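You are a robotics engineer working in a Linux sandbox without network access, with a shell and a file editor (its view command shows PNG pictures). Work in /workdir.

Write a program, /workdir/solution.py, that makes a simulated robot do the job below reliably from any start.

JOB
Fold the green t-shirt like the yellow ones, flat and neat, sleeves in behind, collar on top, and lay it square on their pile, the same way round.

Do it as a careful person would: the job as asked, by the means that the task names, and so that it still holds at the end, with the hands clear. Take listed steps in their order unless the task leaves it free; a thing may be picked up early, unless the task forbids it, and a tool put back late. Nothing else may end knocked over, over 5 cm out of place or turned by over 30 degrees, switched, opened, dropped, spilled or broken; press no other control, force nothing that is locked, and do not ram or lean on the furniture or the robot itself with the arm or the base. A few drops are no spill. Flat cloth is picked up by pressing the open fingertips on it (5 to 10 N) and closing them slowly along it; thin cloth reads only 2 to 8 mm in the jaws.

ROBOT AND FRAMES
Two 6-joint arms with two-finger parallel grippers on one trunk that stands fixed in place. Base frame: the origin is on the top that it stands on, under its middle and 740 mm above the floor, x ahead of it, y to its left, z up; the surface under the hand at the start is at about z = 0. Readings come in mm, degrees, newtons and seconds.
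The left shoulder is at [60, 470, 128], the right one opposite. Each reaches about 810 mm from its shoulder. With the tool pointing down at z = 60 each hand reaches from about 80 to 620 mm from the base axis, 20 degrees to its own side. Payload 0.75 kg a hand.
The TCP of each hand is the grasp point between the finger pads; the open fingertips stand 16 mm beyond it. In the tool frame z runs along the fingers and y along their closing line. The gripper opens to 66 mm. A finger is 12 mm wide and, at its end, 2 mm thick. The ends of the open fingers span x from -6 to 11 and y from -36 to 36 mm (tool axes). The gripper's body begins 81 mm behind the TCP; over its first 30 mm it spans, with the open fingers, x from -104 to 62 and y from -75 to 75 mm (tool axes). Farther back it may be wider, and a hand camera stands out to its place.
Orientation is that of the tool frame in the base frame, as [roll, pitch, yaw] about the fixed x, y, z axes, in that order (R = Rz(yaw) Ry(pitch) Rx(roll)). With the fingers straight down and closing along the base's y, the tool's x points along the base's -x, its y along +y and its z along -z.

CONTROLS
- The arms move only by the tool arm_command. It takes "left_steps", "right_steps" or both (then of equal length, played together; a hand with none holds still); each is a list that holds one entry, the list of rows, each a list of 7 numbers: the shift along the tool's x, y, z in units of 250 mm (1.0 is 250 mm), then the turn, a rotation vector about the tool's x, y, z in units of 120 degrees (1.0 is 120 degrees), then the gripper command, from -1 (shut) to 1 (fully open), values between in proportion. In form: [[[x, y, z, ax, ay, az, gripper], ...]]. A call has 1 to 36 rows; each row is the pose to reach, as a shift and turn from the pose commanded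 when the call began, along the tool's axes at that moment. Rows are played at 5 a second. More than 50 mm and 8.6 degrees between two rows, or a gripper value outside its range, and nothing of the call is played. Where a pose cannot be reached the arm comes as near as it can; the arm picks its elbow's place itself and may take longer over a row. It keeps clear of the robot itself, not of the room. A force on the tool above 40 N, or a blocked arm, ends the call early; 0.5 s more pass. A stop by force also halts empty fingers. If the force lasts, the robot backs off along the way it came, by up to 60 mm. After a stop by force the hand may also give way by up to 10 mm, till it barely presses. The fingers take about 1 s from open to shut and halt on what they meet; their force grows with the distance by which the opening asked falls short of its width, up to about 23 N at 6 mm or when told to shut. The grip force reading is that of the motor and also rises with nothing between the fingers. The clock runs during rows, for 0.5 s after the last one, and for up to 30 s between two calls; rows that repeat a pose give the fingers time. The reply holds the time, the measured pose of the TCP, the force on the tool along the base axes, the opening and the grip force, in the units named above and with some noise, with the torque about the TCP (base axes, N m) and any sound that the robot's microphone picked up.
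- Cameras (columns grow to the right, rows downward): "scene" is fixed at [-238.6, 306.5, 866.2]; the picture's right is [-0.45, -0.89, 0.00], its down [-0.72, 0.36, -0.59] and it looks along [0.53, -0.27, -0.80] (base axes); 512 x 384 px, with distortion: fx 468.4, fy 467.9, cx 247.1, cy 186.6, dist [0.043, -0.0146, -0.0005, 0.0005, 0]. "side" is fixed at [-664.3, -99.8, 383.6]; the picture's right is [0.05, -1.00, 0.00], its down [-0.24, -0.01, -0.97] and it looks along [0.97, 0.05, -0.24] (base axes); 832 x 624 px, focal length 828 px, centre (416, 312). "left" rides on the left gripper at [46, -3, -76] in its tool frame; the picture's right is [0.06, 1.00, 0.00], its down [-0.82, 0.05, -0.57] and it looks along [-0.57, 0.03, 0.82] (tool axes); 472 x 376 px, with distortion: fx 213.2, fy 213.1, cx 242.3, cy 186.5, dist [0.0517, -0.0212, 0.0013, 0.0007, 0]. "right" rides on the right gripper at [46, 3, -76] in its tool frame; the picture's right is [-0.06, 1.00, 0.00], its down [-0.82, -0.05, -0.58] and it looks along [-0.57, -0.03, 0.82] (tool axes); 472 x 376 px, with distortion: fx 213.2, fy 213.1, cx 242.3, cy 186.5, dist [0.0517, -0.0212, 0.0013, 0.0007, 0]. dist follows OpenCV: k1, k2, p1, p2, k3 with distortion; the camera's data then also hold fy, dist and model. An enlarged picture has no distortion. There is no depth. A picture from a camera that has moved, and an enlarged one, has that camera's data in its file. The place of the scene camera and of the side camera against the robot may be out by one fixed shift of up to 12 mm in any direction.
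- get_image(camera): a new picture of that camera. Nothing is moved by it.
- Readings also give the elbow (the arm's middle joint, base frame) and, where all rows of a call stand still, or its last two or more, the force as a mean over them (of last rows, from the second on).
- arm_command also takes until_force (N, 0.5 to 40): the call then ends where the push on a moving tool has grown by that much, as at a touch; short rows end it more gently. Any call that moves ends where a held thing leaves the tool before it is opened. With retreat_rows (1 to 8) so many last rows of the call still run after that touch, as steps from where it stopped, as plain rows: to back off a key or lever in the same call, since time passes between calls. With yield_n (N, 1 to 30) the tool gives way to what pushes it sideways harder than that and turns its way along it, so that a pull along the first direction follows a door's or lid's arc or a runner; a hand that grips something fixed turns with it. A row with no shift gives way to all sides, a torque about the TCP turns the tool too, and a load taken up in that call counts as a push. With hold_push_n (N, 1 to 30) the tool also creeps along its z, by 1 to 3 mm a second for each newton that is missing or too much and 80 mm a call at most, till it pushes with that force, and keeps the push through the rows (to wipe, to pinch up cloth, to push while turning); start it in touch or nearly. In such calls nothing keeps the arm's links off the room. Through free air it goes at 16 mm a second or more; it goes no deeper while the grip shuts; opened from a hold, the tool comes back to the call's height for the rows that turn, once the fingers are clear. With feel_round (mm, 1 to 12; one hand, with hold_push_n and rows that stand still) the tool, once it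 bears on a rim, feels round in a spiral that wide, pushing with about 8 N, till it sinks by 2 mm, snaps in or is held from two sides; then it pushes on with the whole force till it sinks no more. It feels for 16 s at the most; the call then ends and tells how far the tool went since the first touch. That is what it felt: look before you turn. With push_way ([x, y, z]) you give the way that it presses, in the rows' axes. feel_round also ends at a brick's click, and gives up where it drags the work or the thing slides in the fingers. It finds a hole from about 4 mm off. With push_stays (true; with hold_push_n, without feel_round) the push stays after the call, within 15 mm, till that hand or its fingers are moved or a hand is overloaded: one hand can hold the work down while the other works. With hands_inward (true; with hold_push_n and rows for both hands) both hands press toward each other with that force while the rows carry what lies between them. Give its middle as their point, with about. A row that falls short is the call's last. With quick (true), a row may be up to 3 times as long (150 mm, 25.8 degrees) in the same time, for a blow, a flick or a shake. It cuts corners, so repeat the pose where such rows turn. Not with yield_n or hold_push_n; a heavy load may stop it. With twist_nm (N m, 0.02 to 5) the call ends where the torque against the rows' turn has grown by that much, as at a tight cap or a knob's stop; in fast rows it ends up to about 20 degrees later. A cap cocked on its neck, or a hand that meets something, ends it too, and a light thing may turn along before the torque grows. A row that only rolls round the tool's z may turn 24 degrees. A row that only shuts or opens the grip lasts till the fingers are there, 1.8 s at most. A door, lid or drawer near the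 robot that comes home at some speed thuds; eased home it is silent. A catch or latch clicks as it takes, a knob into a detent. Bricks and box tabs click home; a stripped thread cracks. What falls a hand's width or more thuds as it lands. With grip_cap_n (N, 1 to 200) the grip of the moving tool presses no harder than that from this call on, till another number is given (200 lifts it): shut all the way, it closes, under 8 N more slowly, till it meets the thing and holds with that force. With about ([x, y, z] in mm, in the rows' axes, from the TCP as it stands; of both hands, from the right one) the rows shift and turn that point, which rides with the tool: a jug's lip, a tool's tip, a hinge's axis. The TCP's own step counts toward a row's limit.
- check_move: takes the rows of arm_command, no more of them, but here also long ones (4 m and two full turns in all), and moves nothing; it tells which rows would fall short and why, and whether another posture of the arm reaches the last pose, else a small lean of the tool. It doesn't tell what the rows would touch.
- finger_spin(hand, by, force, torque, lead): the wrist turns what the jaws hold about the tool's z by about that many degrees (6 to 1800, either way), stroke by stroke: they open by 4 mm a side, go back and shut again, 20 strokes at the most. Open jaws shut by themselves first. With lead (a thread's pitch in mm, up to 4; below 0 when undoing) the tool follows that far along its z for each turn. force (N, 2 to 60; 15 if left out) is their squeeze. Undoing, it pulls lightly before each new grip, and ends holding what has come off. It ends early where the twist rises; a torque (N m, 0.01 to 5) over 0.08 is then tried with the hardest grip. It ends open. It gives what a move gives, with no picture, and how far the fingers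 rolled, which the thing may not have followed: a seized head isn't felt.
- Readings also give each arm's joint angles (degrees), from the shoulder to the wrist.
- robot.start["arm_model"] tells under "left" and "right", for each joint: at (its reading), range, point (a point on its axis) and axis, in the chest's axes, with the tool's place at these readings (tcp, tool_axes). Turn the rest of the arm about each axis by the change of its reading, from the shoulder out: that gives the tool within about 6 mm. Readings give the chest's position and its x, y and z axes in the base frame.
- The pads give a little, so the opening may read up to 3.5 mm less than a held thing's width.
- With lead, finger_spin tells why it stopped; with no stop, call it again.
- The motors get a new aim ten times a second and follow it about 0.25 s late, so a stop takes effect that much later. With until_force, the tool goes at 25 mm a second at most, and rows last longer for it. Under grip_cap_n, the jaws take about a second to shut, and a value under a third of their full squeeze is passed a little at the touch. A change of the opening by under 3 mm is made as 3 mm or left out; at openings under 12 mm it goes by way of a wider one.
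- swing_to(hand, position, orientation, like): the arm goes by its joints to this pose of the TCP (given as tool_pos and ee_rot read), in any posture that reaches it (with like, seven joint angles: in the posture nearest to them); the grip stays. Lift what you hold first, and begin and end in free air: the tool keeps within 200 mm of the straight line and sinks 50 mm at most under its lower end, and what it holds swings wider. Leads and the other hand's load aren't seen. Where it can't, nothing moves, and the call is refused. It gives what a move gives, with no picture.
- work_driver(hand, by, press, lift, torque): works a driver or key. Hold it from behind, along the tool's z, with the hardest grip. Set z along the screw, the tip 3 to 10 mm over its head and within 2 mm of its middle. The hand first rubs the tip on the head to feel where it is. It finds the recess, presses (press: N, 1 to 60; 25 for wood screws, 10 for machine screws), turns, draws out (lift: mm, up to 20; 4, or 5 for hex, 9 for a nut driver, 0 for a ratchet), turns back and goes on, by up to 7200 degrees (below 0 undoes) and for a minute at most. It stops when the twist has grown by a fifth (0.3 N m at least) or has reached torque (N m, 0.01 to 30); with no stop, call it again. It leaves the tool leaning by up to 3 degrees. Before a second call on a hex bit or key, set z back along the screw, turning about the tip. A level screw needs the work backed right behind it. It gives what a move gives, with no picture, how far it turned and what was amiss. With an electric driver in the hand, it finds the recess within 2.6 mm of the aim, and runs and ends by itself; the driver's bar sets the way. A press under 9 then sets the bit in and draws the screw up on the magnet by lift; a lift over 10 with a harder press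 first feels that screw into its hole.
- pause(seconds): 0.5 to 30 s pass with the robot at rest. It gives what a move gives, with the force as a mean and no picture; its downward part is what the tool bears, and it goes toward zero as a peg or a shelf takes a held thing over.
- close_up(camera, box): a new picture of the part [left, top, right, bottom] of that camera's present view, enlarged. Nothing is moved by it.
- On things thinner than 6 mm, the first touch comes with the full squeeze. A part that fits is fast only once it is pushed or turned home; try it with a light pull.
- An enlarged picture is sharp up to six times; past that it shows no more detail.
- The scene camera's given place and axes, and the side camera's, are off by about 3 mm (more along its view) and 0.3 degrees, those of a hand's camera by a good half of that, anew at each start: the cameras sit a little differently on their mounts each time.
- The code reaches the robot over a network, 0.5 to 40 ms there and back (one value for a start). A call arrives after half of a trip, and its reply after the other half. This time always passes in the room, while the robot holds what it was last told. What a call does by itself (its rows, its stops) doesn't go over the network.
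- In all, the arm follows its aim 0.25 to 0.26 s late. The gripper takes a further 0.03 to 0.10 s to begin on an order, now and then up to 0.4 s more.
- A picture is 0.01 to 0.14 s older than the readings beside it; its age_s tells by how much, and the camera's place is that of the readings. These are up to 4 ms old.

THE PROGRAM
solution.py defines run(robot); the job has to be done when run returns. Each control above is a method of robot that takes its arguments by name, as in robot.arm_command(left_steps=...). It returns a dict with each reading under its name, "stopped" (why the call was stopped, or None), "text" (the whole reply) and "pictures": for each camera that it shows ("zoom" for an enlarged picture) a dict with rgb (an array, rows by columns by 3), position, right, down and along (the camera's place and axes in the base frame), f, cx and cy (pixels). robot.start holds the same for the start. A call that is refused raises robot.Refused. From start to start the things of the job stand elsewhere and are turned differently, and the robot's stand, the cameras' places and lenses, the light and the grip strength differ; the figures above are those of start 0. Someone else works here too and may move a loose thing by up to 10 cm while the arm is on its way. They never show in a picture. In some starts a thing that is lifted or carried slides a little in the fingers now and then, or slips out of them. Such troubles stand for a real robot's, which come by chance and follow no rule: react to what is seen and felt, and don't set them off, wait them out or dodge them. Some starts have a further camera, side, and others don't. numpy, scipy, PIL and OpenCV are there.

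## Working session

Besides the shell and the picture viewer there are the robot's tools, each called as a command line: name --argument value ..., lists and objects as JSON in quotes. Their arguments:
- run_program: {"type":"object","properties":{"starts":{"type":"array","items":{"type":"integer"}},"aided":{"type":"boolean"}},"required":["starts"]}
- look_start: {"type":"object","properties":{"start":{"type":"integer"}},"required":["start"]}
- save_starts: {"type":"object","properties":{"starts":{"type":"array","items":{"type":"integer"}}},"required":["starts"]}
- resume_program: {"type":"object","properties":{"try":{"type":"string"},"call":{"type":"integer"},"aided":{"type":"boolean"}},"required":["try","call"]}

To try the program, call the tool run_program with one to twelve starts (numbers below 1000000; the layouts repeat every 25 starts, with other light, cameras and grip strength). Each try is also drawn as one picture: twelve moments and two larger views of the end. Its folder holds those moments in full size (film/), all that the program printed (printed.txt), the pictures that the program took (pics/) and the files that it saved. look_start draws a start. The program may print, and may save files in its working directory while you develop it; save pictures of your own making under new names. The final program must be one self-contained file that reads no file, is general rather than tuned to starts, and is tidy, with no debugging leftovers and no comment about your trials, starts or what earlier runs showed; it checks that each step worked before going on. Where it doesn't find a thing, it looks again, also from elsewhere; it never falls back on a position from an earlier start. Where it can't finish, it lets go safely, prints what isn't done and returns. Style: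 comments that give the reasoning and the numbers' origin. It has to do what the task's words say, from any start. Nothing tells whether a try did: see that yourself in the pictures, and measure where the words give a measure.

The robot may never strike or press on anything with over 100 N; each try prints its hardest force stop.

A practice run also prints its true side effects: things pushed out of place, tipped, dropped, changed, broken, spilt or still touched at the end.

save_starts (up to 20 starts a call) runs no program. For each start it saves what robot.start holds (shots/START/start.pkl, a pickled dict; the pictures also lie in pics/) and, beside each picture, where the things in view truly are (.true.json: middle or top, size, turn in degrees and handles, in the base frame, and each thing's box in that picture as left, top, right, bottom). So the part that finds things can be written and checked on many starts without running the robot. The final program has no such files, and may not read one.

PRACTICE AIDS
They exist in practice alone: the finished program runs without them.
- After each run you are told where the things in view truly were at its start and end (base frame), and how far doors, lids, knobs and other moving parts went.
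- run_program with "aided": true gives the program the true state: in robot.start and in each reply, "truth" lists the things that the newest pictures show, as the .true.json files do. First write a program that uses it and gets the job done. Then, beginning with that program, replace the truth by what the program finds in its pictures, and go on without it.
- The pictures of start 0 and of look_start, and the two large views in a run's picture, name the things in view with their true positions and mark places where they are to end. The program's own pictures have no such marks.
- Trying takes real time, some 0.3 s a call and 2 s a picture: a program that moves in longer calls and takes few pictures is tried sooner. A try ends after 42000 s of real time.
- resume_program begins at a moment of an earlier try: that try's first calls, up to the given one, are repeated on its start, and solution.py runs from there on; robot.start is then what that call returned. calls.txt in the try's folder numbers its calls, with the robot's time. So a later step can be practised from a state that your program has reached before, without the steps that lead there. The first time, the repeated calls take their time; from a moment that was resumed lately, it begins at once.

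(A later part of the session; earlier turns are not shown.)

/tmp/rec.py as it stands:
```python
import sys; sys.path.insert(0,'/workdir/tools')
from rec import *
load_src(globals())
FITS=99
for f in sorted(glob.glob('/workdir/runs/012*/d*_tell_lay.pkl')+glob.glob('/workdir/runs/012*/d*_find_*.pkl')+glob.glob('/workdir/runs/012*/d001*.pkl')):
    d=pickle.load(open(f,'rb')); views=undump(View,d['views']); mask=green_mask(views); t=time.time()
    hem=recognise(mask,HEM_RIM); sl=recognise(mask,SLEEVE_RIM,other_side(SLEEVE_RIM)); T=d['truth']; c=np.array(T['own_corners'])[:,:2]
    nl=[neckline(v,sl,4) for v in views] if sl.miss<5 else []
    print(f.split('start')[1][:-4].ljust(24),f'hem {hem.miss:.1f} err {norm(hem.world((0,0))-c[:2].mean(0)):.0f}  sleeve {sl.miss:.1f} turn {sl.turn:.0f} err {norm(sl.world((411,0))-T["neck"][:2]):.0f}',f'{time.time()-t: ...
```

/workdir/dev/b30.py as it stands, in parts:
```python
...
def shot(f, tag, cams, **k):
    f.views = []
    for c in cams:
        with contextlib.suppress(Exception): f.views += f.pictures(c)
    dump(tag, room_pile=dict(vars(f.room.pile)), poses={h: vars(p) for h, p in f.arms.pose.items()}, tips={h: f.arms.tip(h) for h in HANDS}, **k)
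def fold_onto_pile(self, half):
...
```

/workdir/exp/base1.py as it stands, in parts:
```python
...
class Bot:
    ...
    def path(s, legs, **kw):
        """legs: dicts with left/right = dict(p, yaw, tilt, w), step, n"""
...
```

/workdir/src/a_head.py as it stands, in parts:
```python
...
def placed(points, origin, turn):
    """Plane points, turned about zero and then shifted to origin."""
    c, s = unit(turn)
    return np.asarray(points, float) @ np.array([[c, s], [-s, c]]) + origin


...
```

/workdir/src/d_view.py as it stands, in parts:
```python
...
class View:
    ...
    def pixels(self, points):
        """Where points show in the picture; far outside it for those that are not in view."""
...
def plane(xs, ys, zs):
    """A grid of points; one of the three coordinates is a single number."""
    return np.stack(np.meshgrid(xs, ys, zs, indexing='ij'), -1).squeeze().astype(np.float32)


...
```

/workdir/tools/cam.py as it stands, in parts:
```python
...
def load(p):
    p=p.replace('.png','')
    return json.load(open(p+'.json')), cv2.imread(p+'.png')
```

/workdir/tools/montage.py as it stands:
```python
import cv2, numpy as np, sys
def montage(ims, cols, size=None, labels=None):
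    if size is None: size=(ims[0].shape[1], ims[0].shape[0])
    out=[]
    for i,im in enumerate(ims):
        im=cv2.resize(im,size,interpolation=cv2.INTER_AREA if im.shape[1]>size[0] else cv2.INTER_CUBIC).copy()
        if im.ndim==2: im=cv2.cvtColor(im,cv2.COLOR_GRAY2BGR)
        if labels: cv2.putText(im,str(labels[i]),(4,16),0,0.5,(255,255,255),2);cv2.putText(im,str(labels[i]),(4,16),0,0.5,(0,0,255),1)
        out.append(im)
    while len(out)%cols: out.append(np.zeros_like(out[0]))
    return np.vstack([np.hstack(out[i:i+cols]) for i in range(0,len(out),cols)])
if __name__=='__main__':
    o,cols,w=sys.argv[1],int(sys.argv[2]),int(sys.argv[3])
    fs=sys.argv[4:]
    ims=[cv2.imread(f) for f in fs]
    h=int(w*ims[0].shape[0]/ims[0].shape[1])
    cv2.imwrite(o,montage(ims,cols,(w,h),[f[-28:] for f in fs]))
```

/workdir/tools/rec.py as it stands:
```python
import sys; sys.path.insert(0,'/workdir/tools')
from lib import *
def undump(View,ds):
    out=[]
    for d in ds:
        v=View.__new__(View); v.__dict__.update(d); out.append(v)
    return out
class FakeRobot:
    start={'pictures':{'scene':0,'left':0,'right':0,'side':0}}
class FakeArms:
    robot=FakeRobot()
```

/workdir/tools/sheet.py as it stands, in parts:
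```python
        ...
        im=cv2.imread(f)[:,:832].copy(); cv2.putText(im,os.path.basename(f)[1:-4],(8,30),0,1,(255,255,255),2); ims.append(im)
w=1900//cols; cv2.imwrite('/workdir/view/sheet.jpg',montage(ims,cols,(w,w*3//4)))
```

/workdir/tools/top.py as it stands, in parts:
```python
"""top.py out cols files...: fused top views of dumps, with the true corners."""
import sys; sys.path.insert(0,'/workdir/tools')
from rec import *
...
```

```bash
cd /workdir; cat > tools/ways.py <<'E'
"""ways.py RUN stage cam: near end of the packet for each way, as seen by a fixed camera"""
import sys; sys.path.insert(0,'/workdir/tools')
from top import *
RUN,stage=sys.argv[1:3]; NAMES=sys.argv[3].split(',') if sys.argv[3:] else ['cur0','cur1','arc0','arc1','shift0','shift1']
ims=[]
for run in sorted(glob.glob(f'/workdir/runs/{RUN}_start*')):
    if not glob.glob(run+'/d*way_*'): continue
    S=run.split('start')[-1]
    if os.environ.get('ONLY') and S not in os.environ['ONLY'].split(','): continue
    for name in NAMES:
        f=glob.glob(f'{run}/d*way_*_{name}_{stage}.pkl')
        if not f: ims.append(np.zeros((10,10,3),np.uint8)); continue
        d=pickle.load(open(f[0],'rb')); vs={v.camera:v for v in undump(View,d['views'])}; v=vs['scene' if S=='808' else 'side']; p=d['room_pile']
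        zs=np.arange(130,10,-.6) if stage=='3' else np.arange(230,10,-1.)
        bs=np.arange(70,-130,-.6) if stage=='3' else np.arange(90,-190,-1.)
        g=plane([-108],bs,zs).transpose(1,0,2).copy(); g[...,:2]=placed(g[...,:2],p['origin'],p['turn'])
        uv=v.pixels(g); im=cv2.remap(v.rgb,uv,None,cv2.INTER_CUBIC); im=np.uint8(np.clip(im*1.4,0,255))[...,::-1].copy()
        cv2.putText(im,f"{S} {name} n{f[0].split('way_')[1][0]}",(5,20),0,.6,(255,255,255),2); ims.append(im)
cv2.imwrite('/workdir/view/sheet.jpg',montage(ims,len(NAMES),(320,192) if stage=='3' else (320,250)))
E
python3 tools/ways.py 030 3
```

```text
(no output)
```

View /workdir/view/sheet.jpg

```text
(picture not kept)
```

```bash
cd /workdir; ls; ls src dev tools; wc -l src/*.py solution.py; md5sum solution.py
```

```text
dev
exp
old
pics
runs
shots
solution.py
src
start0
tools
view
dev:
aided1.py
b21.py
b28.py
b30.py
cfg.py
hooks.py
p.py
r22.py
s1.py
var1.py
var2.py
var3.py
var4.py
var5.py
var6.py

src:
a_head.py
b_kin.py
c_arms.py
d_view.py
e_see.py
f_room.py
g_skills.py
h_shirt.py
i_job.py

tools:
after.py
ba.py
baskets.py
build.py
cam.py
carries.py
chk.sh
clean.py
colours.py
corners.py
cpackets.py
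crop.py
cstory.py
ctrail.py
dbg1.py
dry.py
el2d.py
ends.py
firsts.py
flaps.py
halves.py
hmap.py
kin_all.sh
lags.py
last.sh
lays.py
legpics.py
legs.py
lib.py
montage.py
necks.py
nips.py
nk.py
off1.py
off2.py
off3.py
off4.py
off5.py
off6.py
off7.py
packets.py
pick.py
places.py
reach1.py
reach2.py
rec.py
result.py
rs.py
sfm.py
sheet.py
shorts.py
shots.py
sim.py
sleeves.py
snapback.py
snaps.py
stages.py
story.sh
strips.py
templ.py
top.py
trails.py
truth.py
waists.py
ways.py
wrist.py
    72 src/a_head.py
    78 src/b_kin.py
   149 src/c_arms.py
   161 src/d_view.py
   184 src/e_see.py
   102 src/f_room.py
   312 src/g_skills.py
   126 src/h_shirt.py
   388 src/i_job.py
  1572 solution.py
  3144 total
803f2564fc342a9c1559f56c723a2ee4  solution.py
```

```bash
cd /workdir; cat src/i_job.py
```

```text
# ------------------------------------------------------------------- the job
# This cloth is limp: whatever lies outside the line between the two hands flops over, and a fold
# that hangs free swings open. So each hold lays open what the next one needs: one corner, two far
# corners, the sleeves, the waist. The last hold folds both sides in, right on top of the pile.
HIGH = 545.       # the shirt hangs free from any of its points
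STRETCH = 12.     # friction keeps two hands about this much closer than they are told to be
SLACK = 14.       # each hand's way inward that takes the stretch out of the cloth, friction included
DIAGONAL = norm(SLEEVE - HEM * MIRROR) - 2 * INSET + STRETCH
CREASE = COLLAR_TIP[0] - FOLDED[0]    # folded here, the shirt is as long as the yellow ones
WAIST = CREASE + 15.                  # where to pinch for that; the fold's round takes up the rest
SIDE_FOLD = 100.  # half the yellow shirts' width, and the round
DOUBLED = 8.      # thickness of the shirt folded in half
ALL_PLIES = 4.5   # jaws read about 6 mm on both halves, and under 4 mm on the upper one alone
# The hands' way over the pile for the side folds, in legs of (left b, right b, height above its top).
# The right sleeve's tip hangs 320 mm below the fingertips and lands first; the crease's end, 230 mm
# below them, lands near the right edge. The crease is a stiff tube that would buckle, so the right
# hand goes on until its end lies flat. Then the hands turn back and lay the middle on the right
# side; the left side, hanging behind, slips under on its own. At the end the crest of the left
# fold stands 15 mm beyond the fingertips.
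SIDES_WAY = [[(117, 107, 398)], [(102, 79, 355)], [(42, 18, 301), (-18, -45, 247)],
             [(-48, -85, 215), (-78, -140, 168)], [(-58, -100, 155), (-23, -43, 115), (17, 15, 73), (79, 85, 24)]]
# Where the packet stands up until it is smoothed outward, and that stroke: at the kink in the
# crease, along the right fold, over the right sleeve, and at the pleat that the left hand made.
PATS = [((-92, -63), (-5, -12)), ((-25, -63), (0, -6)), ((40, -45), (0, 0)), ((68, 73), (0, 8))]
NEAT, STRAY = 22., 14.    # the 25 and 15 mm that are allowed, less what the cameras may be off by
PATIENCE = 600.           # seconds after which no new attempt is begun; one takes about 200


def waist_edge(mask, hem, side):
    """The point at the waist of a side's edge, or None if that edge does not lie open up to there."""
    # The cloth shears easily, so each side is measured from its own end of the hem.
    across = np.arange(-120., 121, 10)
    corner = np.polyval(np.polyfit(across, np.clip(ends(mask, hem, across)[0], -25, 25), 1), side * HEM[1])
    widths = side * edges(mask, hem, corner + np.arange(WAIST - 70, WAIST + 1, 10))[side > 0]
    if abs(widths - HEM[1]).max() > 28:
        return None
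    return np.array([corner + WAIST, side * np.median(widths[-3:])])


def crease(mask, half, b):
    """a of the half fold, so far left of the shirt's middle."""
    return np.median(ends(mask, half, b + np.arange(-20, 21, 10))[0])


class Folder(Skills):
    """The steps of the job. Each ends in a state that it or the next one checks, or raises Setback."""

    def take_hold(self):
        """Pinch the shirt from above if it lies on the pile, or else at a corner; gives the hand that has it."""
        pile, inner = self.room.pile, self.room.to_pile < -25

        def amid(mask):
            inside = signed_distance(mask & inner)
            demand(inside.min() < -10, 'the shirt no longer lies on the pile')
            return spots(inside == inside.min())[0], pile.turn

        if green_mask(self.views, pile.top + THICK)[inner].mean() < .3:
            return self.take_corner()
        hand = max(HANDS, key=lambda h: self.room.access(h, pile.origin[None])[0])
        self.rest(OTHER[hand])
        self.pinch({hand: amid}, height=pile.top + THICK)
        return hand

    def take_corner(self):
        """Pinch the untried corner that sticks out farthest; gives the hand that has it."""
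        mask = largest(green_mask(self.views))
        outline, middle = outline_of(mask), spots(mask).mean(0)
        within = {h: self.room.access(h, outline) > -15 for h in HANDS}
        out = norm(outline - middle) * (within[L] | within[R])
        corners = cv2.approxPolyDP(cv2.convexHull(np.float32(outline)), 12, True)[:, 0]
        out[norm(outline[:, None] - corners).min(1) > 25] *= .5    # an edge will do if no corner is left
        for point in self.tried:
            out[norm(outline - point) < 60] *= .1
        while out.any():
            hand, corner = L if within[L][out.argmax()] else R, outline[out.argmax()]
            with contextlib.suppress(Blocked):
                self.rest(OTHER[hand])
                # Little of a corner shows in a heap, so the 12 mm wide fingers keep close to its tip.
                self.pinch({hand: corner_toward(heading(corner - middle), corner, 35, inset=9.5)})
                return hand
            out[norm(outline - corner) < 50] = 0
        raise Setback('the shirt is out of reach')

    def hoist(self, hand, xy):
        """Let the shirt hang from one hand above this point."""
        tip = self.arms.pose[hand].tip
        self.guide({hand: at(tip, 130)}, {hand: np.maximum(tip, (170, -np.inf, 330))}, {hand: at(xy, HIGH)}, step=48)

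    def swap_hands(self, half):
        """Give a sleeve to the other hand by way of the table: laid out anew, the shirt shows its other face."""
        self.pinch({R: sleeve_tip(half, -1)})
        lie = self.room.place(np.array([(-350, -100), (20, -60), (20, 60), (-350, 100)]),
                              [(h, (0, 0), REACH - 40) for h in HANDS] + [(R, (-260, 0), 590)], range(45, 136, 15))
        # Half of the shirt is heaped up; the rest is drawn out, so that the sleeve lies on the bare table.
        self.hoist(R, lie.world((-260, 0)))
        self.guide({R: at(lie.world((-260, 0)), 260)}, {R: at(lie.origin, 15)}, step=35)
        self.release(R)
        self.survey()
        self.pinch({L: corner_toward(lie.turn, lie.origin, 60)})
        return L

    def trail(self, hand):
        """Let the shirt hang from one hand, then draw its lowest end out on the table."""
        lie = self.room.place(np.array([(-40, -70), (220, -70), (220, 70), (-40, 70)]),
                              [(hand, (0, 0), 590), (OTHER[hand], (0, 0), REACH), (hand, (330, 0), REACH)],
                              SIDE[hand] * np.arange(90, 151, 15))
        self.hoist(hand, lie.world((-20, 0)))
        self.guide({hand: at(lie.world((330, 0)), 260)}, step=35)
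        return lie

    def take_far_corners(self, hand):
        """From a hold with one hand to two far-apart corners in both.

        Wherever a shirt is held, a corner hangs lowest; from a corner, it is an opposite one.
        """
        for _ in range(5):
            lie = self.trail(hand)
            self.survey()
            # To the scene camera, the part that still hangs would seem to lie beyond the lowest end.
            self.views = [view for view in self.views if view.camera in HANDS]
            self.views += self.look_at(OTHER[hand], lie.origin)
            self.pinch({OTHER[hand]: corner_toward(lie.turn + 180, lie.origin, 260)})
            # A dragged cloth that rises to a hand is longer than its span by 0.7 of that rise.
            held = self.arms.pose[hand].tip
            if norm((held - self.arms.pose[OTHER[hand]].tip)[:2]) + .7 * held[2] > DIAGONAL - 60:
                return
            self.guide({hand: at(held, 60)})
            self.release(hand)
            self.rest(hand)
            hand = OTHER[hand]
        raise Setback('no two corners of the shirt were found')

    def lay(self, span, start, end, depth, outline, visits, headings):
        """Let the shirt hang that deep between the hands, and lay it down as they go from start to end.

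        These count along the frame of outline (its left half) and visits; see Room.place.
        """
        ways = {h: np.array([(a, SIDE[h] * span / 2) for a in np.linspace(start, end, 6)]) for h in HANDS}
        visits = visits + [(h, ways[h][-1], LONG_REACH) for h in HANDS]
        lie = self.room.place(np.vstack([outline, other_side(np.array(outline))]), visits, headings, ways)
        self.carry({h: at(lie.world(ways[h][0]), depth + 45) for h in HANDS})
        self.guide({h: at(lie.world(ways[h][-1]), 15) for h in HANDS}, step=35)
        return lie

    def lay_by_corners(self, outline, visits):
        """Lay the shirt down by two far-apart corners and let go; gives the points where they lie."""
        lie = self.lay(DIAGONAL, -405, 0, 340, outline, visits, range(-30, 31, 5))
        # Cloth that is let go taut snaps back and rumples, so the hands give way first.
        span = norm(self.arms.tip(L) - self.arms.tip(R)) - 2 * SLACK
        corners = {h: lie.world((0, SIDE[h] * span / 2)) for h in HANDS}
        self.guide({h: at(corners[h], 15) for h in HANDS})
        self.release(*HANDS)
        return list(corners.values())

    def shake_out(self, hand):
        """Begin anew from a hold with one hand.

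        Laid down by two far corners, the shirt lies doubled, with its shoulders or its hem open.
        """
        self.take_far_corners(hand)
        visits = [(h, (-300, 100 * SIDE[h]), REACH) for h in HANDS]    # where the free sleeve comes to lie
        self.tried = self.lay_by_corners([(10, 250), (-230, 170), (-335, 130)], visits)

    def lay_by_sleeves(self, neck):
        """From the sleeves' tips the body hangs smooth, so hem and waist come to lie open."""
        facing = 1 if unit(neck.turn)[0] > 0 else -1
        self.pinch({h: sleeve_tip(neck, facing * SIDE[h]) for h in HANDS})
        visits = [(h, (WAIST - SLEEVE[0], SIDE[h] * (HEM[1] - INSET)), REACH) for h in HANDS]
        self.lay_by_corners([(10, 250), (-70, 200), (-80, 165), (-315, 165)], visits)

    def fold_in_half(self, hem):
        """Lift the shirt by both edges at its waist, and lay it down with the lower half behind."""
        def finder(side):
            def find(mask):
                now = hem.again(mask)
                edge = waist_edge(mask, now, side)
                demand(edge is not None, 'the waist does not lie open')
                return now.world(edge - (0, side * INSET)), now.turn + 90
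            return find

        self.pinch({h: finder(SIDE[h]) for h in HANDS})
        span = np.clip(norm(self.arms.pose[L].tip - self.arms.pose[R].tip), 284, 299) + STRETCH + 8
        depth = COLLAR_TIP[0] - WAIST + INSET
        # Turned to the left, the shirt has most room, and the arms need not cross for the side folds.
        visits = [(R, (WAIST, SIDE_FOLD), REACH + 20), (L, (SEAM[0], SIDE_FOLD), REACH + 20)]
        lie = self.lay(span, WAIST + depth + 30, WAIST, depth,
                       [(435, 60), (385, 170), (312, 235), (245, 190), (WAIST - 10, 160)], visits, range(0, 61, 5))
        self.release(*HANDS)
        self.look_over(lie.world((310, 0)))
        half = Match(green_mask(self.views, DOUBLED), NECK_RIM, lie)
        demand(half.miss < FITS, 'the shoulders did not come to lie flat')
        return half

    def shows_front(self, half):
        """Whether the front's neckline shows in an enlarged view, if not at once then from close by."""
        patch = np.array([at(half.world((a, b)), DOUBLED) for a in (320, 435) for b in (-85, 85)])
        views = self.views[-1:]
        for hand in (None, L, R):
            if hand:
                self.rest(OTHER[hand])
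                views = self.look_at(hand, patch.mean(0), 300)
            if any(neckline(zoom, half, DOUBLED) > PLAIN for view in views for zoom in self.enlarged(view, patch)):
                return True
        return False

    def check_half(self, half):
        """The crease must run square, and so that the hem neither sticks out nor falls far short."""
        mask = green_mask(self.views, DOUBLED)
        creases = [crease(mask, half, side * SIDE_FOLD) for side in (-1, 1)]
        demand(abs(creases[0] - creases[1]) < 16 and all(-17 < a - CREASE < 16 for a in creases),
               'the halves do not lie square on each other')
        demand(half.own(spots(mask))[:, 0].max() < COLLAR_TIP[0] + STRAY, 'the hem sticks out beyond the collar')

    def take_fold_line(self, half):
        """Pinch both halves on the line of the left fold; gives each hand's a from the packet's middle."""
        held, pile = {}, self.room.pile

        def finder(hand):
            def find(mask):
                now = half.again(mask)
                near = crease(mask, now, SIDE_FOLD)
                # Out of sight, the hem ends at twice the crease's a; the far hand has to catch it too.
                a = near + INSET if hand == R else min(2 * near - 2 * INSET, SEAM[0])
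                held[hand] = a - (near - 10 + COLLAR_TIP[0]) / 2    # in the packet the crease rounds out by 10 mm
                # The stiff crease makes wider rounds, so it gets 6 mm more between them.
                point, goal = now.world((a, SIDE_FOLD + 6 * (hand == R))), pile.world((held[hand], 0))
                return point, now.turn, wrap(pile.turn - now.turn - azimuth(hand, goal) + azimuth(hand, point))
            return find

        # Wide jaws and a firm press gather the lower half along with the upper one.
        self.pinch({h: finder(h) for h in HANDS}, 52., DOUBLED, 1.5 * PRESS, ALL_PLIES)
        return {h: held[h] + SIDE[h] * STRETCH / 2 for h in HANDS}

    def over_pile(self, held, station, lags):
        """The fingertips for a station of SIDES_WAY. A hand that cannot get so far to the right stops short."""
        pile, span = self.room.pile, held[L] - held[R]
        across, z = dict(zip(HANDS, station)), station[2]
        while max(across.values()) < 137:
            closer = (span - np.sqrt(max(span ** 2 - (across[L] - across[R]) ** 2, 0))) / 2
            tips = {h: at(pile.world((held[h] - SIDE[h] * closer, across[h])), pile.top + z) - lags[h] for h in HANDS}
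            short = [h for h in HANDS if not self.arms.gets_to(h, tips[h])]
            if not short:
                return tips
            for hand in short:
                across[hand] += 3
        raise Blocked('the pile is out of reach')

    def fold_onto_pile(self, half):
        """Fold both sides and sleeves in behind, in one move that ends on the pile; see SIDES_WAY."""
        self.room.update(self.look_at_pile())
        pile, held = self.room.pile, self.take_fold_line(half)
        self.carry(self.over_pile(held, SIDES_WAY[0][0], dict.fromkeys(HANDS, 0)))
        for leg in SIDES_WAY[1:]:
            lags = self.lags()
            # In the end, fingers that point into the packet lay the pinched fold down flat.
            lean = 45 * unit(pile.turn - 90) * (leg is SIDES_WAY[-1])
            self.guide(*(self.over_pile(held, station, lags) for station in leg), step=27, lean=lean)
        self.release(*HANDS)

    def smooth(self):
        """Pat the packet flat where a hand gets to it."""
        pile = self.room.pile
        for spot, stroke in PATS:
            with contextlib.suppress(Setback):
                self.rest(L)
                self.pat(R, at(pile.world(spot), pile.top + 2), pile.turn, placed(stroke, 0, pile.turn))

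    def look_at_pile(self):
        """Views of the pile from above, and from the scene camera."""
        pile = self.room.pile
        self.rest(L)
        views = [view for end in (-1, 1)
                 for view in self.look_at(R, pile.origin + end * 50 * unit(azimuth(R, pile.origin)), 400)]
        self.rest(R)
        return views + self.pictures('scene')

    def check_packet(self):
        """Hold the shirt on the pile against the measures of a neat fold."""
        pile, self.views = self.room.pile, self.look_at_pile()
        above = [view for view in self.views if view.camera in HANDS]
        mask = largest(green_mask(above, pile.top + .6 * THICK))
        demand(mask[self.room.to_pile < 0].mean() > .5, 'the shirt does not lie on the pile')
        low, high = (f(pile.own(spots(mask)), 0) for f in (np.min, np.max))
        right, left = np.median(edges(mask, pile, np.arange(-.4, .31, .05) * FOLDED[0]), 1)
        near = np.median(ends(mask, pile, np.arange(-.4, .41, .05) * FOLDED[1])[0])
        collar = Match(mask, COLLAR_RIM, Lie(pile.world((high[0] - COLLAR_TIP[0], 0)), pile.turn))
        far, middle = pile.own(collar.world(COLLAR_TIP * (1, 0)))
        # Yellow that shows well beside the packet means that the pile is no longer where it was.
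        yellow = largest((fuse(above, yellowness, pile.top - THICK / 3) > 0) & (self.room.to_pile < 70), 9)
        demand(abs(np.r_[low + FOLDED / 2, high - FOLDED / 2]).max() <= NEAT
               and (signed_distance(mask)[yellow] <= NEAT + 20).all(), "the packet's edges are off those of the pile")
        demand(abs((far - near, left - right) - FOLDED).max() <= NEAT, "the packet is not of the yellow shirts' size")
        # Collar and round corners leave a tenth of the box round a yellow shirt empty.
        demand(mask.sum() * CELL ** 2 >= .78 * np.prod(high - low), 'the packet is not square')
        demand(max(*(high - (far, left)), *((near, right) - low)) <= STRAY, 'something sticks out of the packet')
        demand(collar.miss <= FITS and abs(middle - (left + right) / 2) <= NEAT, 'the collar is not in the middle')

    def look_over(self, xy=None):
        """Survey the table, and look at the shirt from above: from aside, a bulge seems to lie beyond it."""
        self.survey()
        self.room.update(self.views)
        if xy is None:
            xy = spots(largest(green_mask(self.views))).mean(0)
        hand = L if xy[1] > -50 else R
        self.rest(OTHER[hand])
        self.views += self.look_at(hand, xy, 350)

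    def open_hem(self):
        """Look the shirt over; gives the hem's match if hem and waist lie open, or else None."""
        self.look_over()
        mask = green_mask(self.views)
        hem = recognise(mask, [HEM_RIM], range(-55, 56, 5))
        return hem if hem and all(waist_edge(mask, hem, side) is not None for side in (-1, 1)) else None

    def spread(self, hand):
        """From a hold with one hand, work the shirt till its hem and waist lie open; gives the hem's match."""
        self.shake_out(hand)
        hem = self.open_hem()
        if not hem:
            neck = recognise(green_mask(self.views), [SLEEVE_RIM, other_side(SLEEVE_RIM)], range(0, 360, 5))
            demand(neck, 'neither the hem nor the shoulders came to lie open')
            self.lay_by_sleeves(neck)
        self.tried = []
        hem = hem or self.open_hem()
        demand(hem, 'the hem did not come to lie open')
        return hem

    def recover(self):
        """Put whatever is held down on the free table, and take the hands away."""
        arms = self.arms
        shut = [h for h in HANDS if arms.pose[h].opening == 0]
        lifted = [h for h in shut if arms.holds(h) and arms.pose[h].tip[2] > 110]
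        with contextlib.suppress(Setback):
            if len(lifted) == 2:
                self.guide({h: at(arms.pose[h].tip, 90) for h in HANDS})
                lifted = []
        with contextlib.suppress(Setback):
            self.release(*(h for h in shut if h not in lifted[:1]))
        with contextlib.suppress(Setback):
            self.rest(*self.free_hands())
        for hand in lifted[:1]:
            with contextlib.suppress(Setback):
                spot = self.room.place(np.array([(-150, -150), (150, -150), (150, 150), (-150, 150)]),
                                       [(h, (0, 0), 580) for h in HANDS], [0]).origin
                self.guide({hand: at(spot, 400)}, {hand: at(spot, 70)})
            with contextlib.suppress(Setback):
                self.release(hand)
                self.rest(hand)

    def fold(self):
        """One attempt at the whole job, from however the shirt lies."""
        half = self.fold_in_half(self.open_hem() or self.spread(self.take_hold()))
        if not self.shows_front(half):
            demand(hollow(green_mask(self.views, DOUBLED), half) > 3, 'the collar did not come to lie open')
            half = self.fold_in_half(self.spread(self.swap_hands(half)))
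            demand(self.shows_front(half), 'the front of the shirt does not show')
        self.check_half(half)
        self.fold_onto_pile(half)
        self.smooth()
        self.check_packet()

    def work(self):
        """Fold and stack the shirt, anew if need be. Gives what is still amiss, or None."""
        for _ in range(12):
            try:
                return self.fold()
            except Setback as setback:
                amiss = str(setback)
            print(f'Setback: {amiss}.')
            self.recover()
            if self.arms.reading['time'] > PATIENCE:
                break
        return amiss


def run(robot):
    folder = Folder(robot)
    try:
        folder.get_bearings()
        amiss = folder.work()
    except Setback as setback:
        amiss = str(setback)
    if amiss:
        print(f'Not done: the shirt is not neatly folded and stacked, for {amiss}.')
    else:
        print('The shirt lies folded on the pile.')
```

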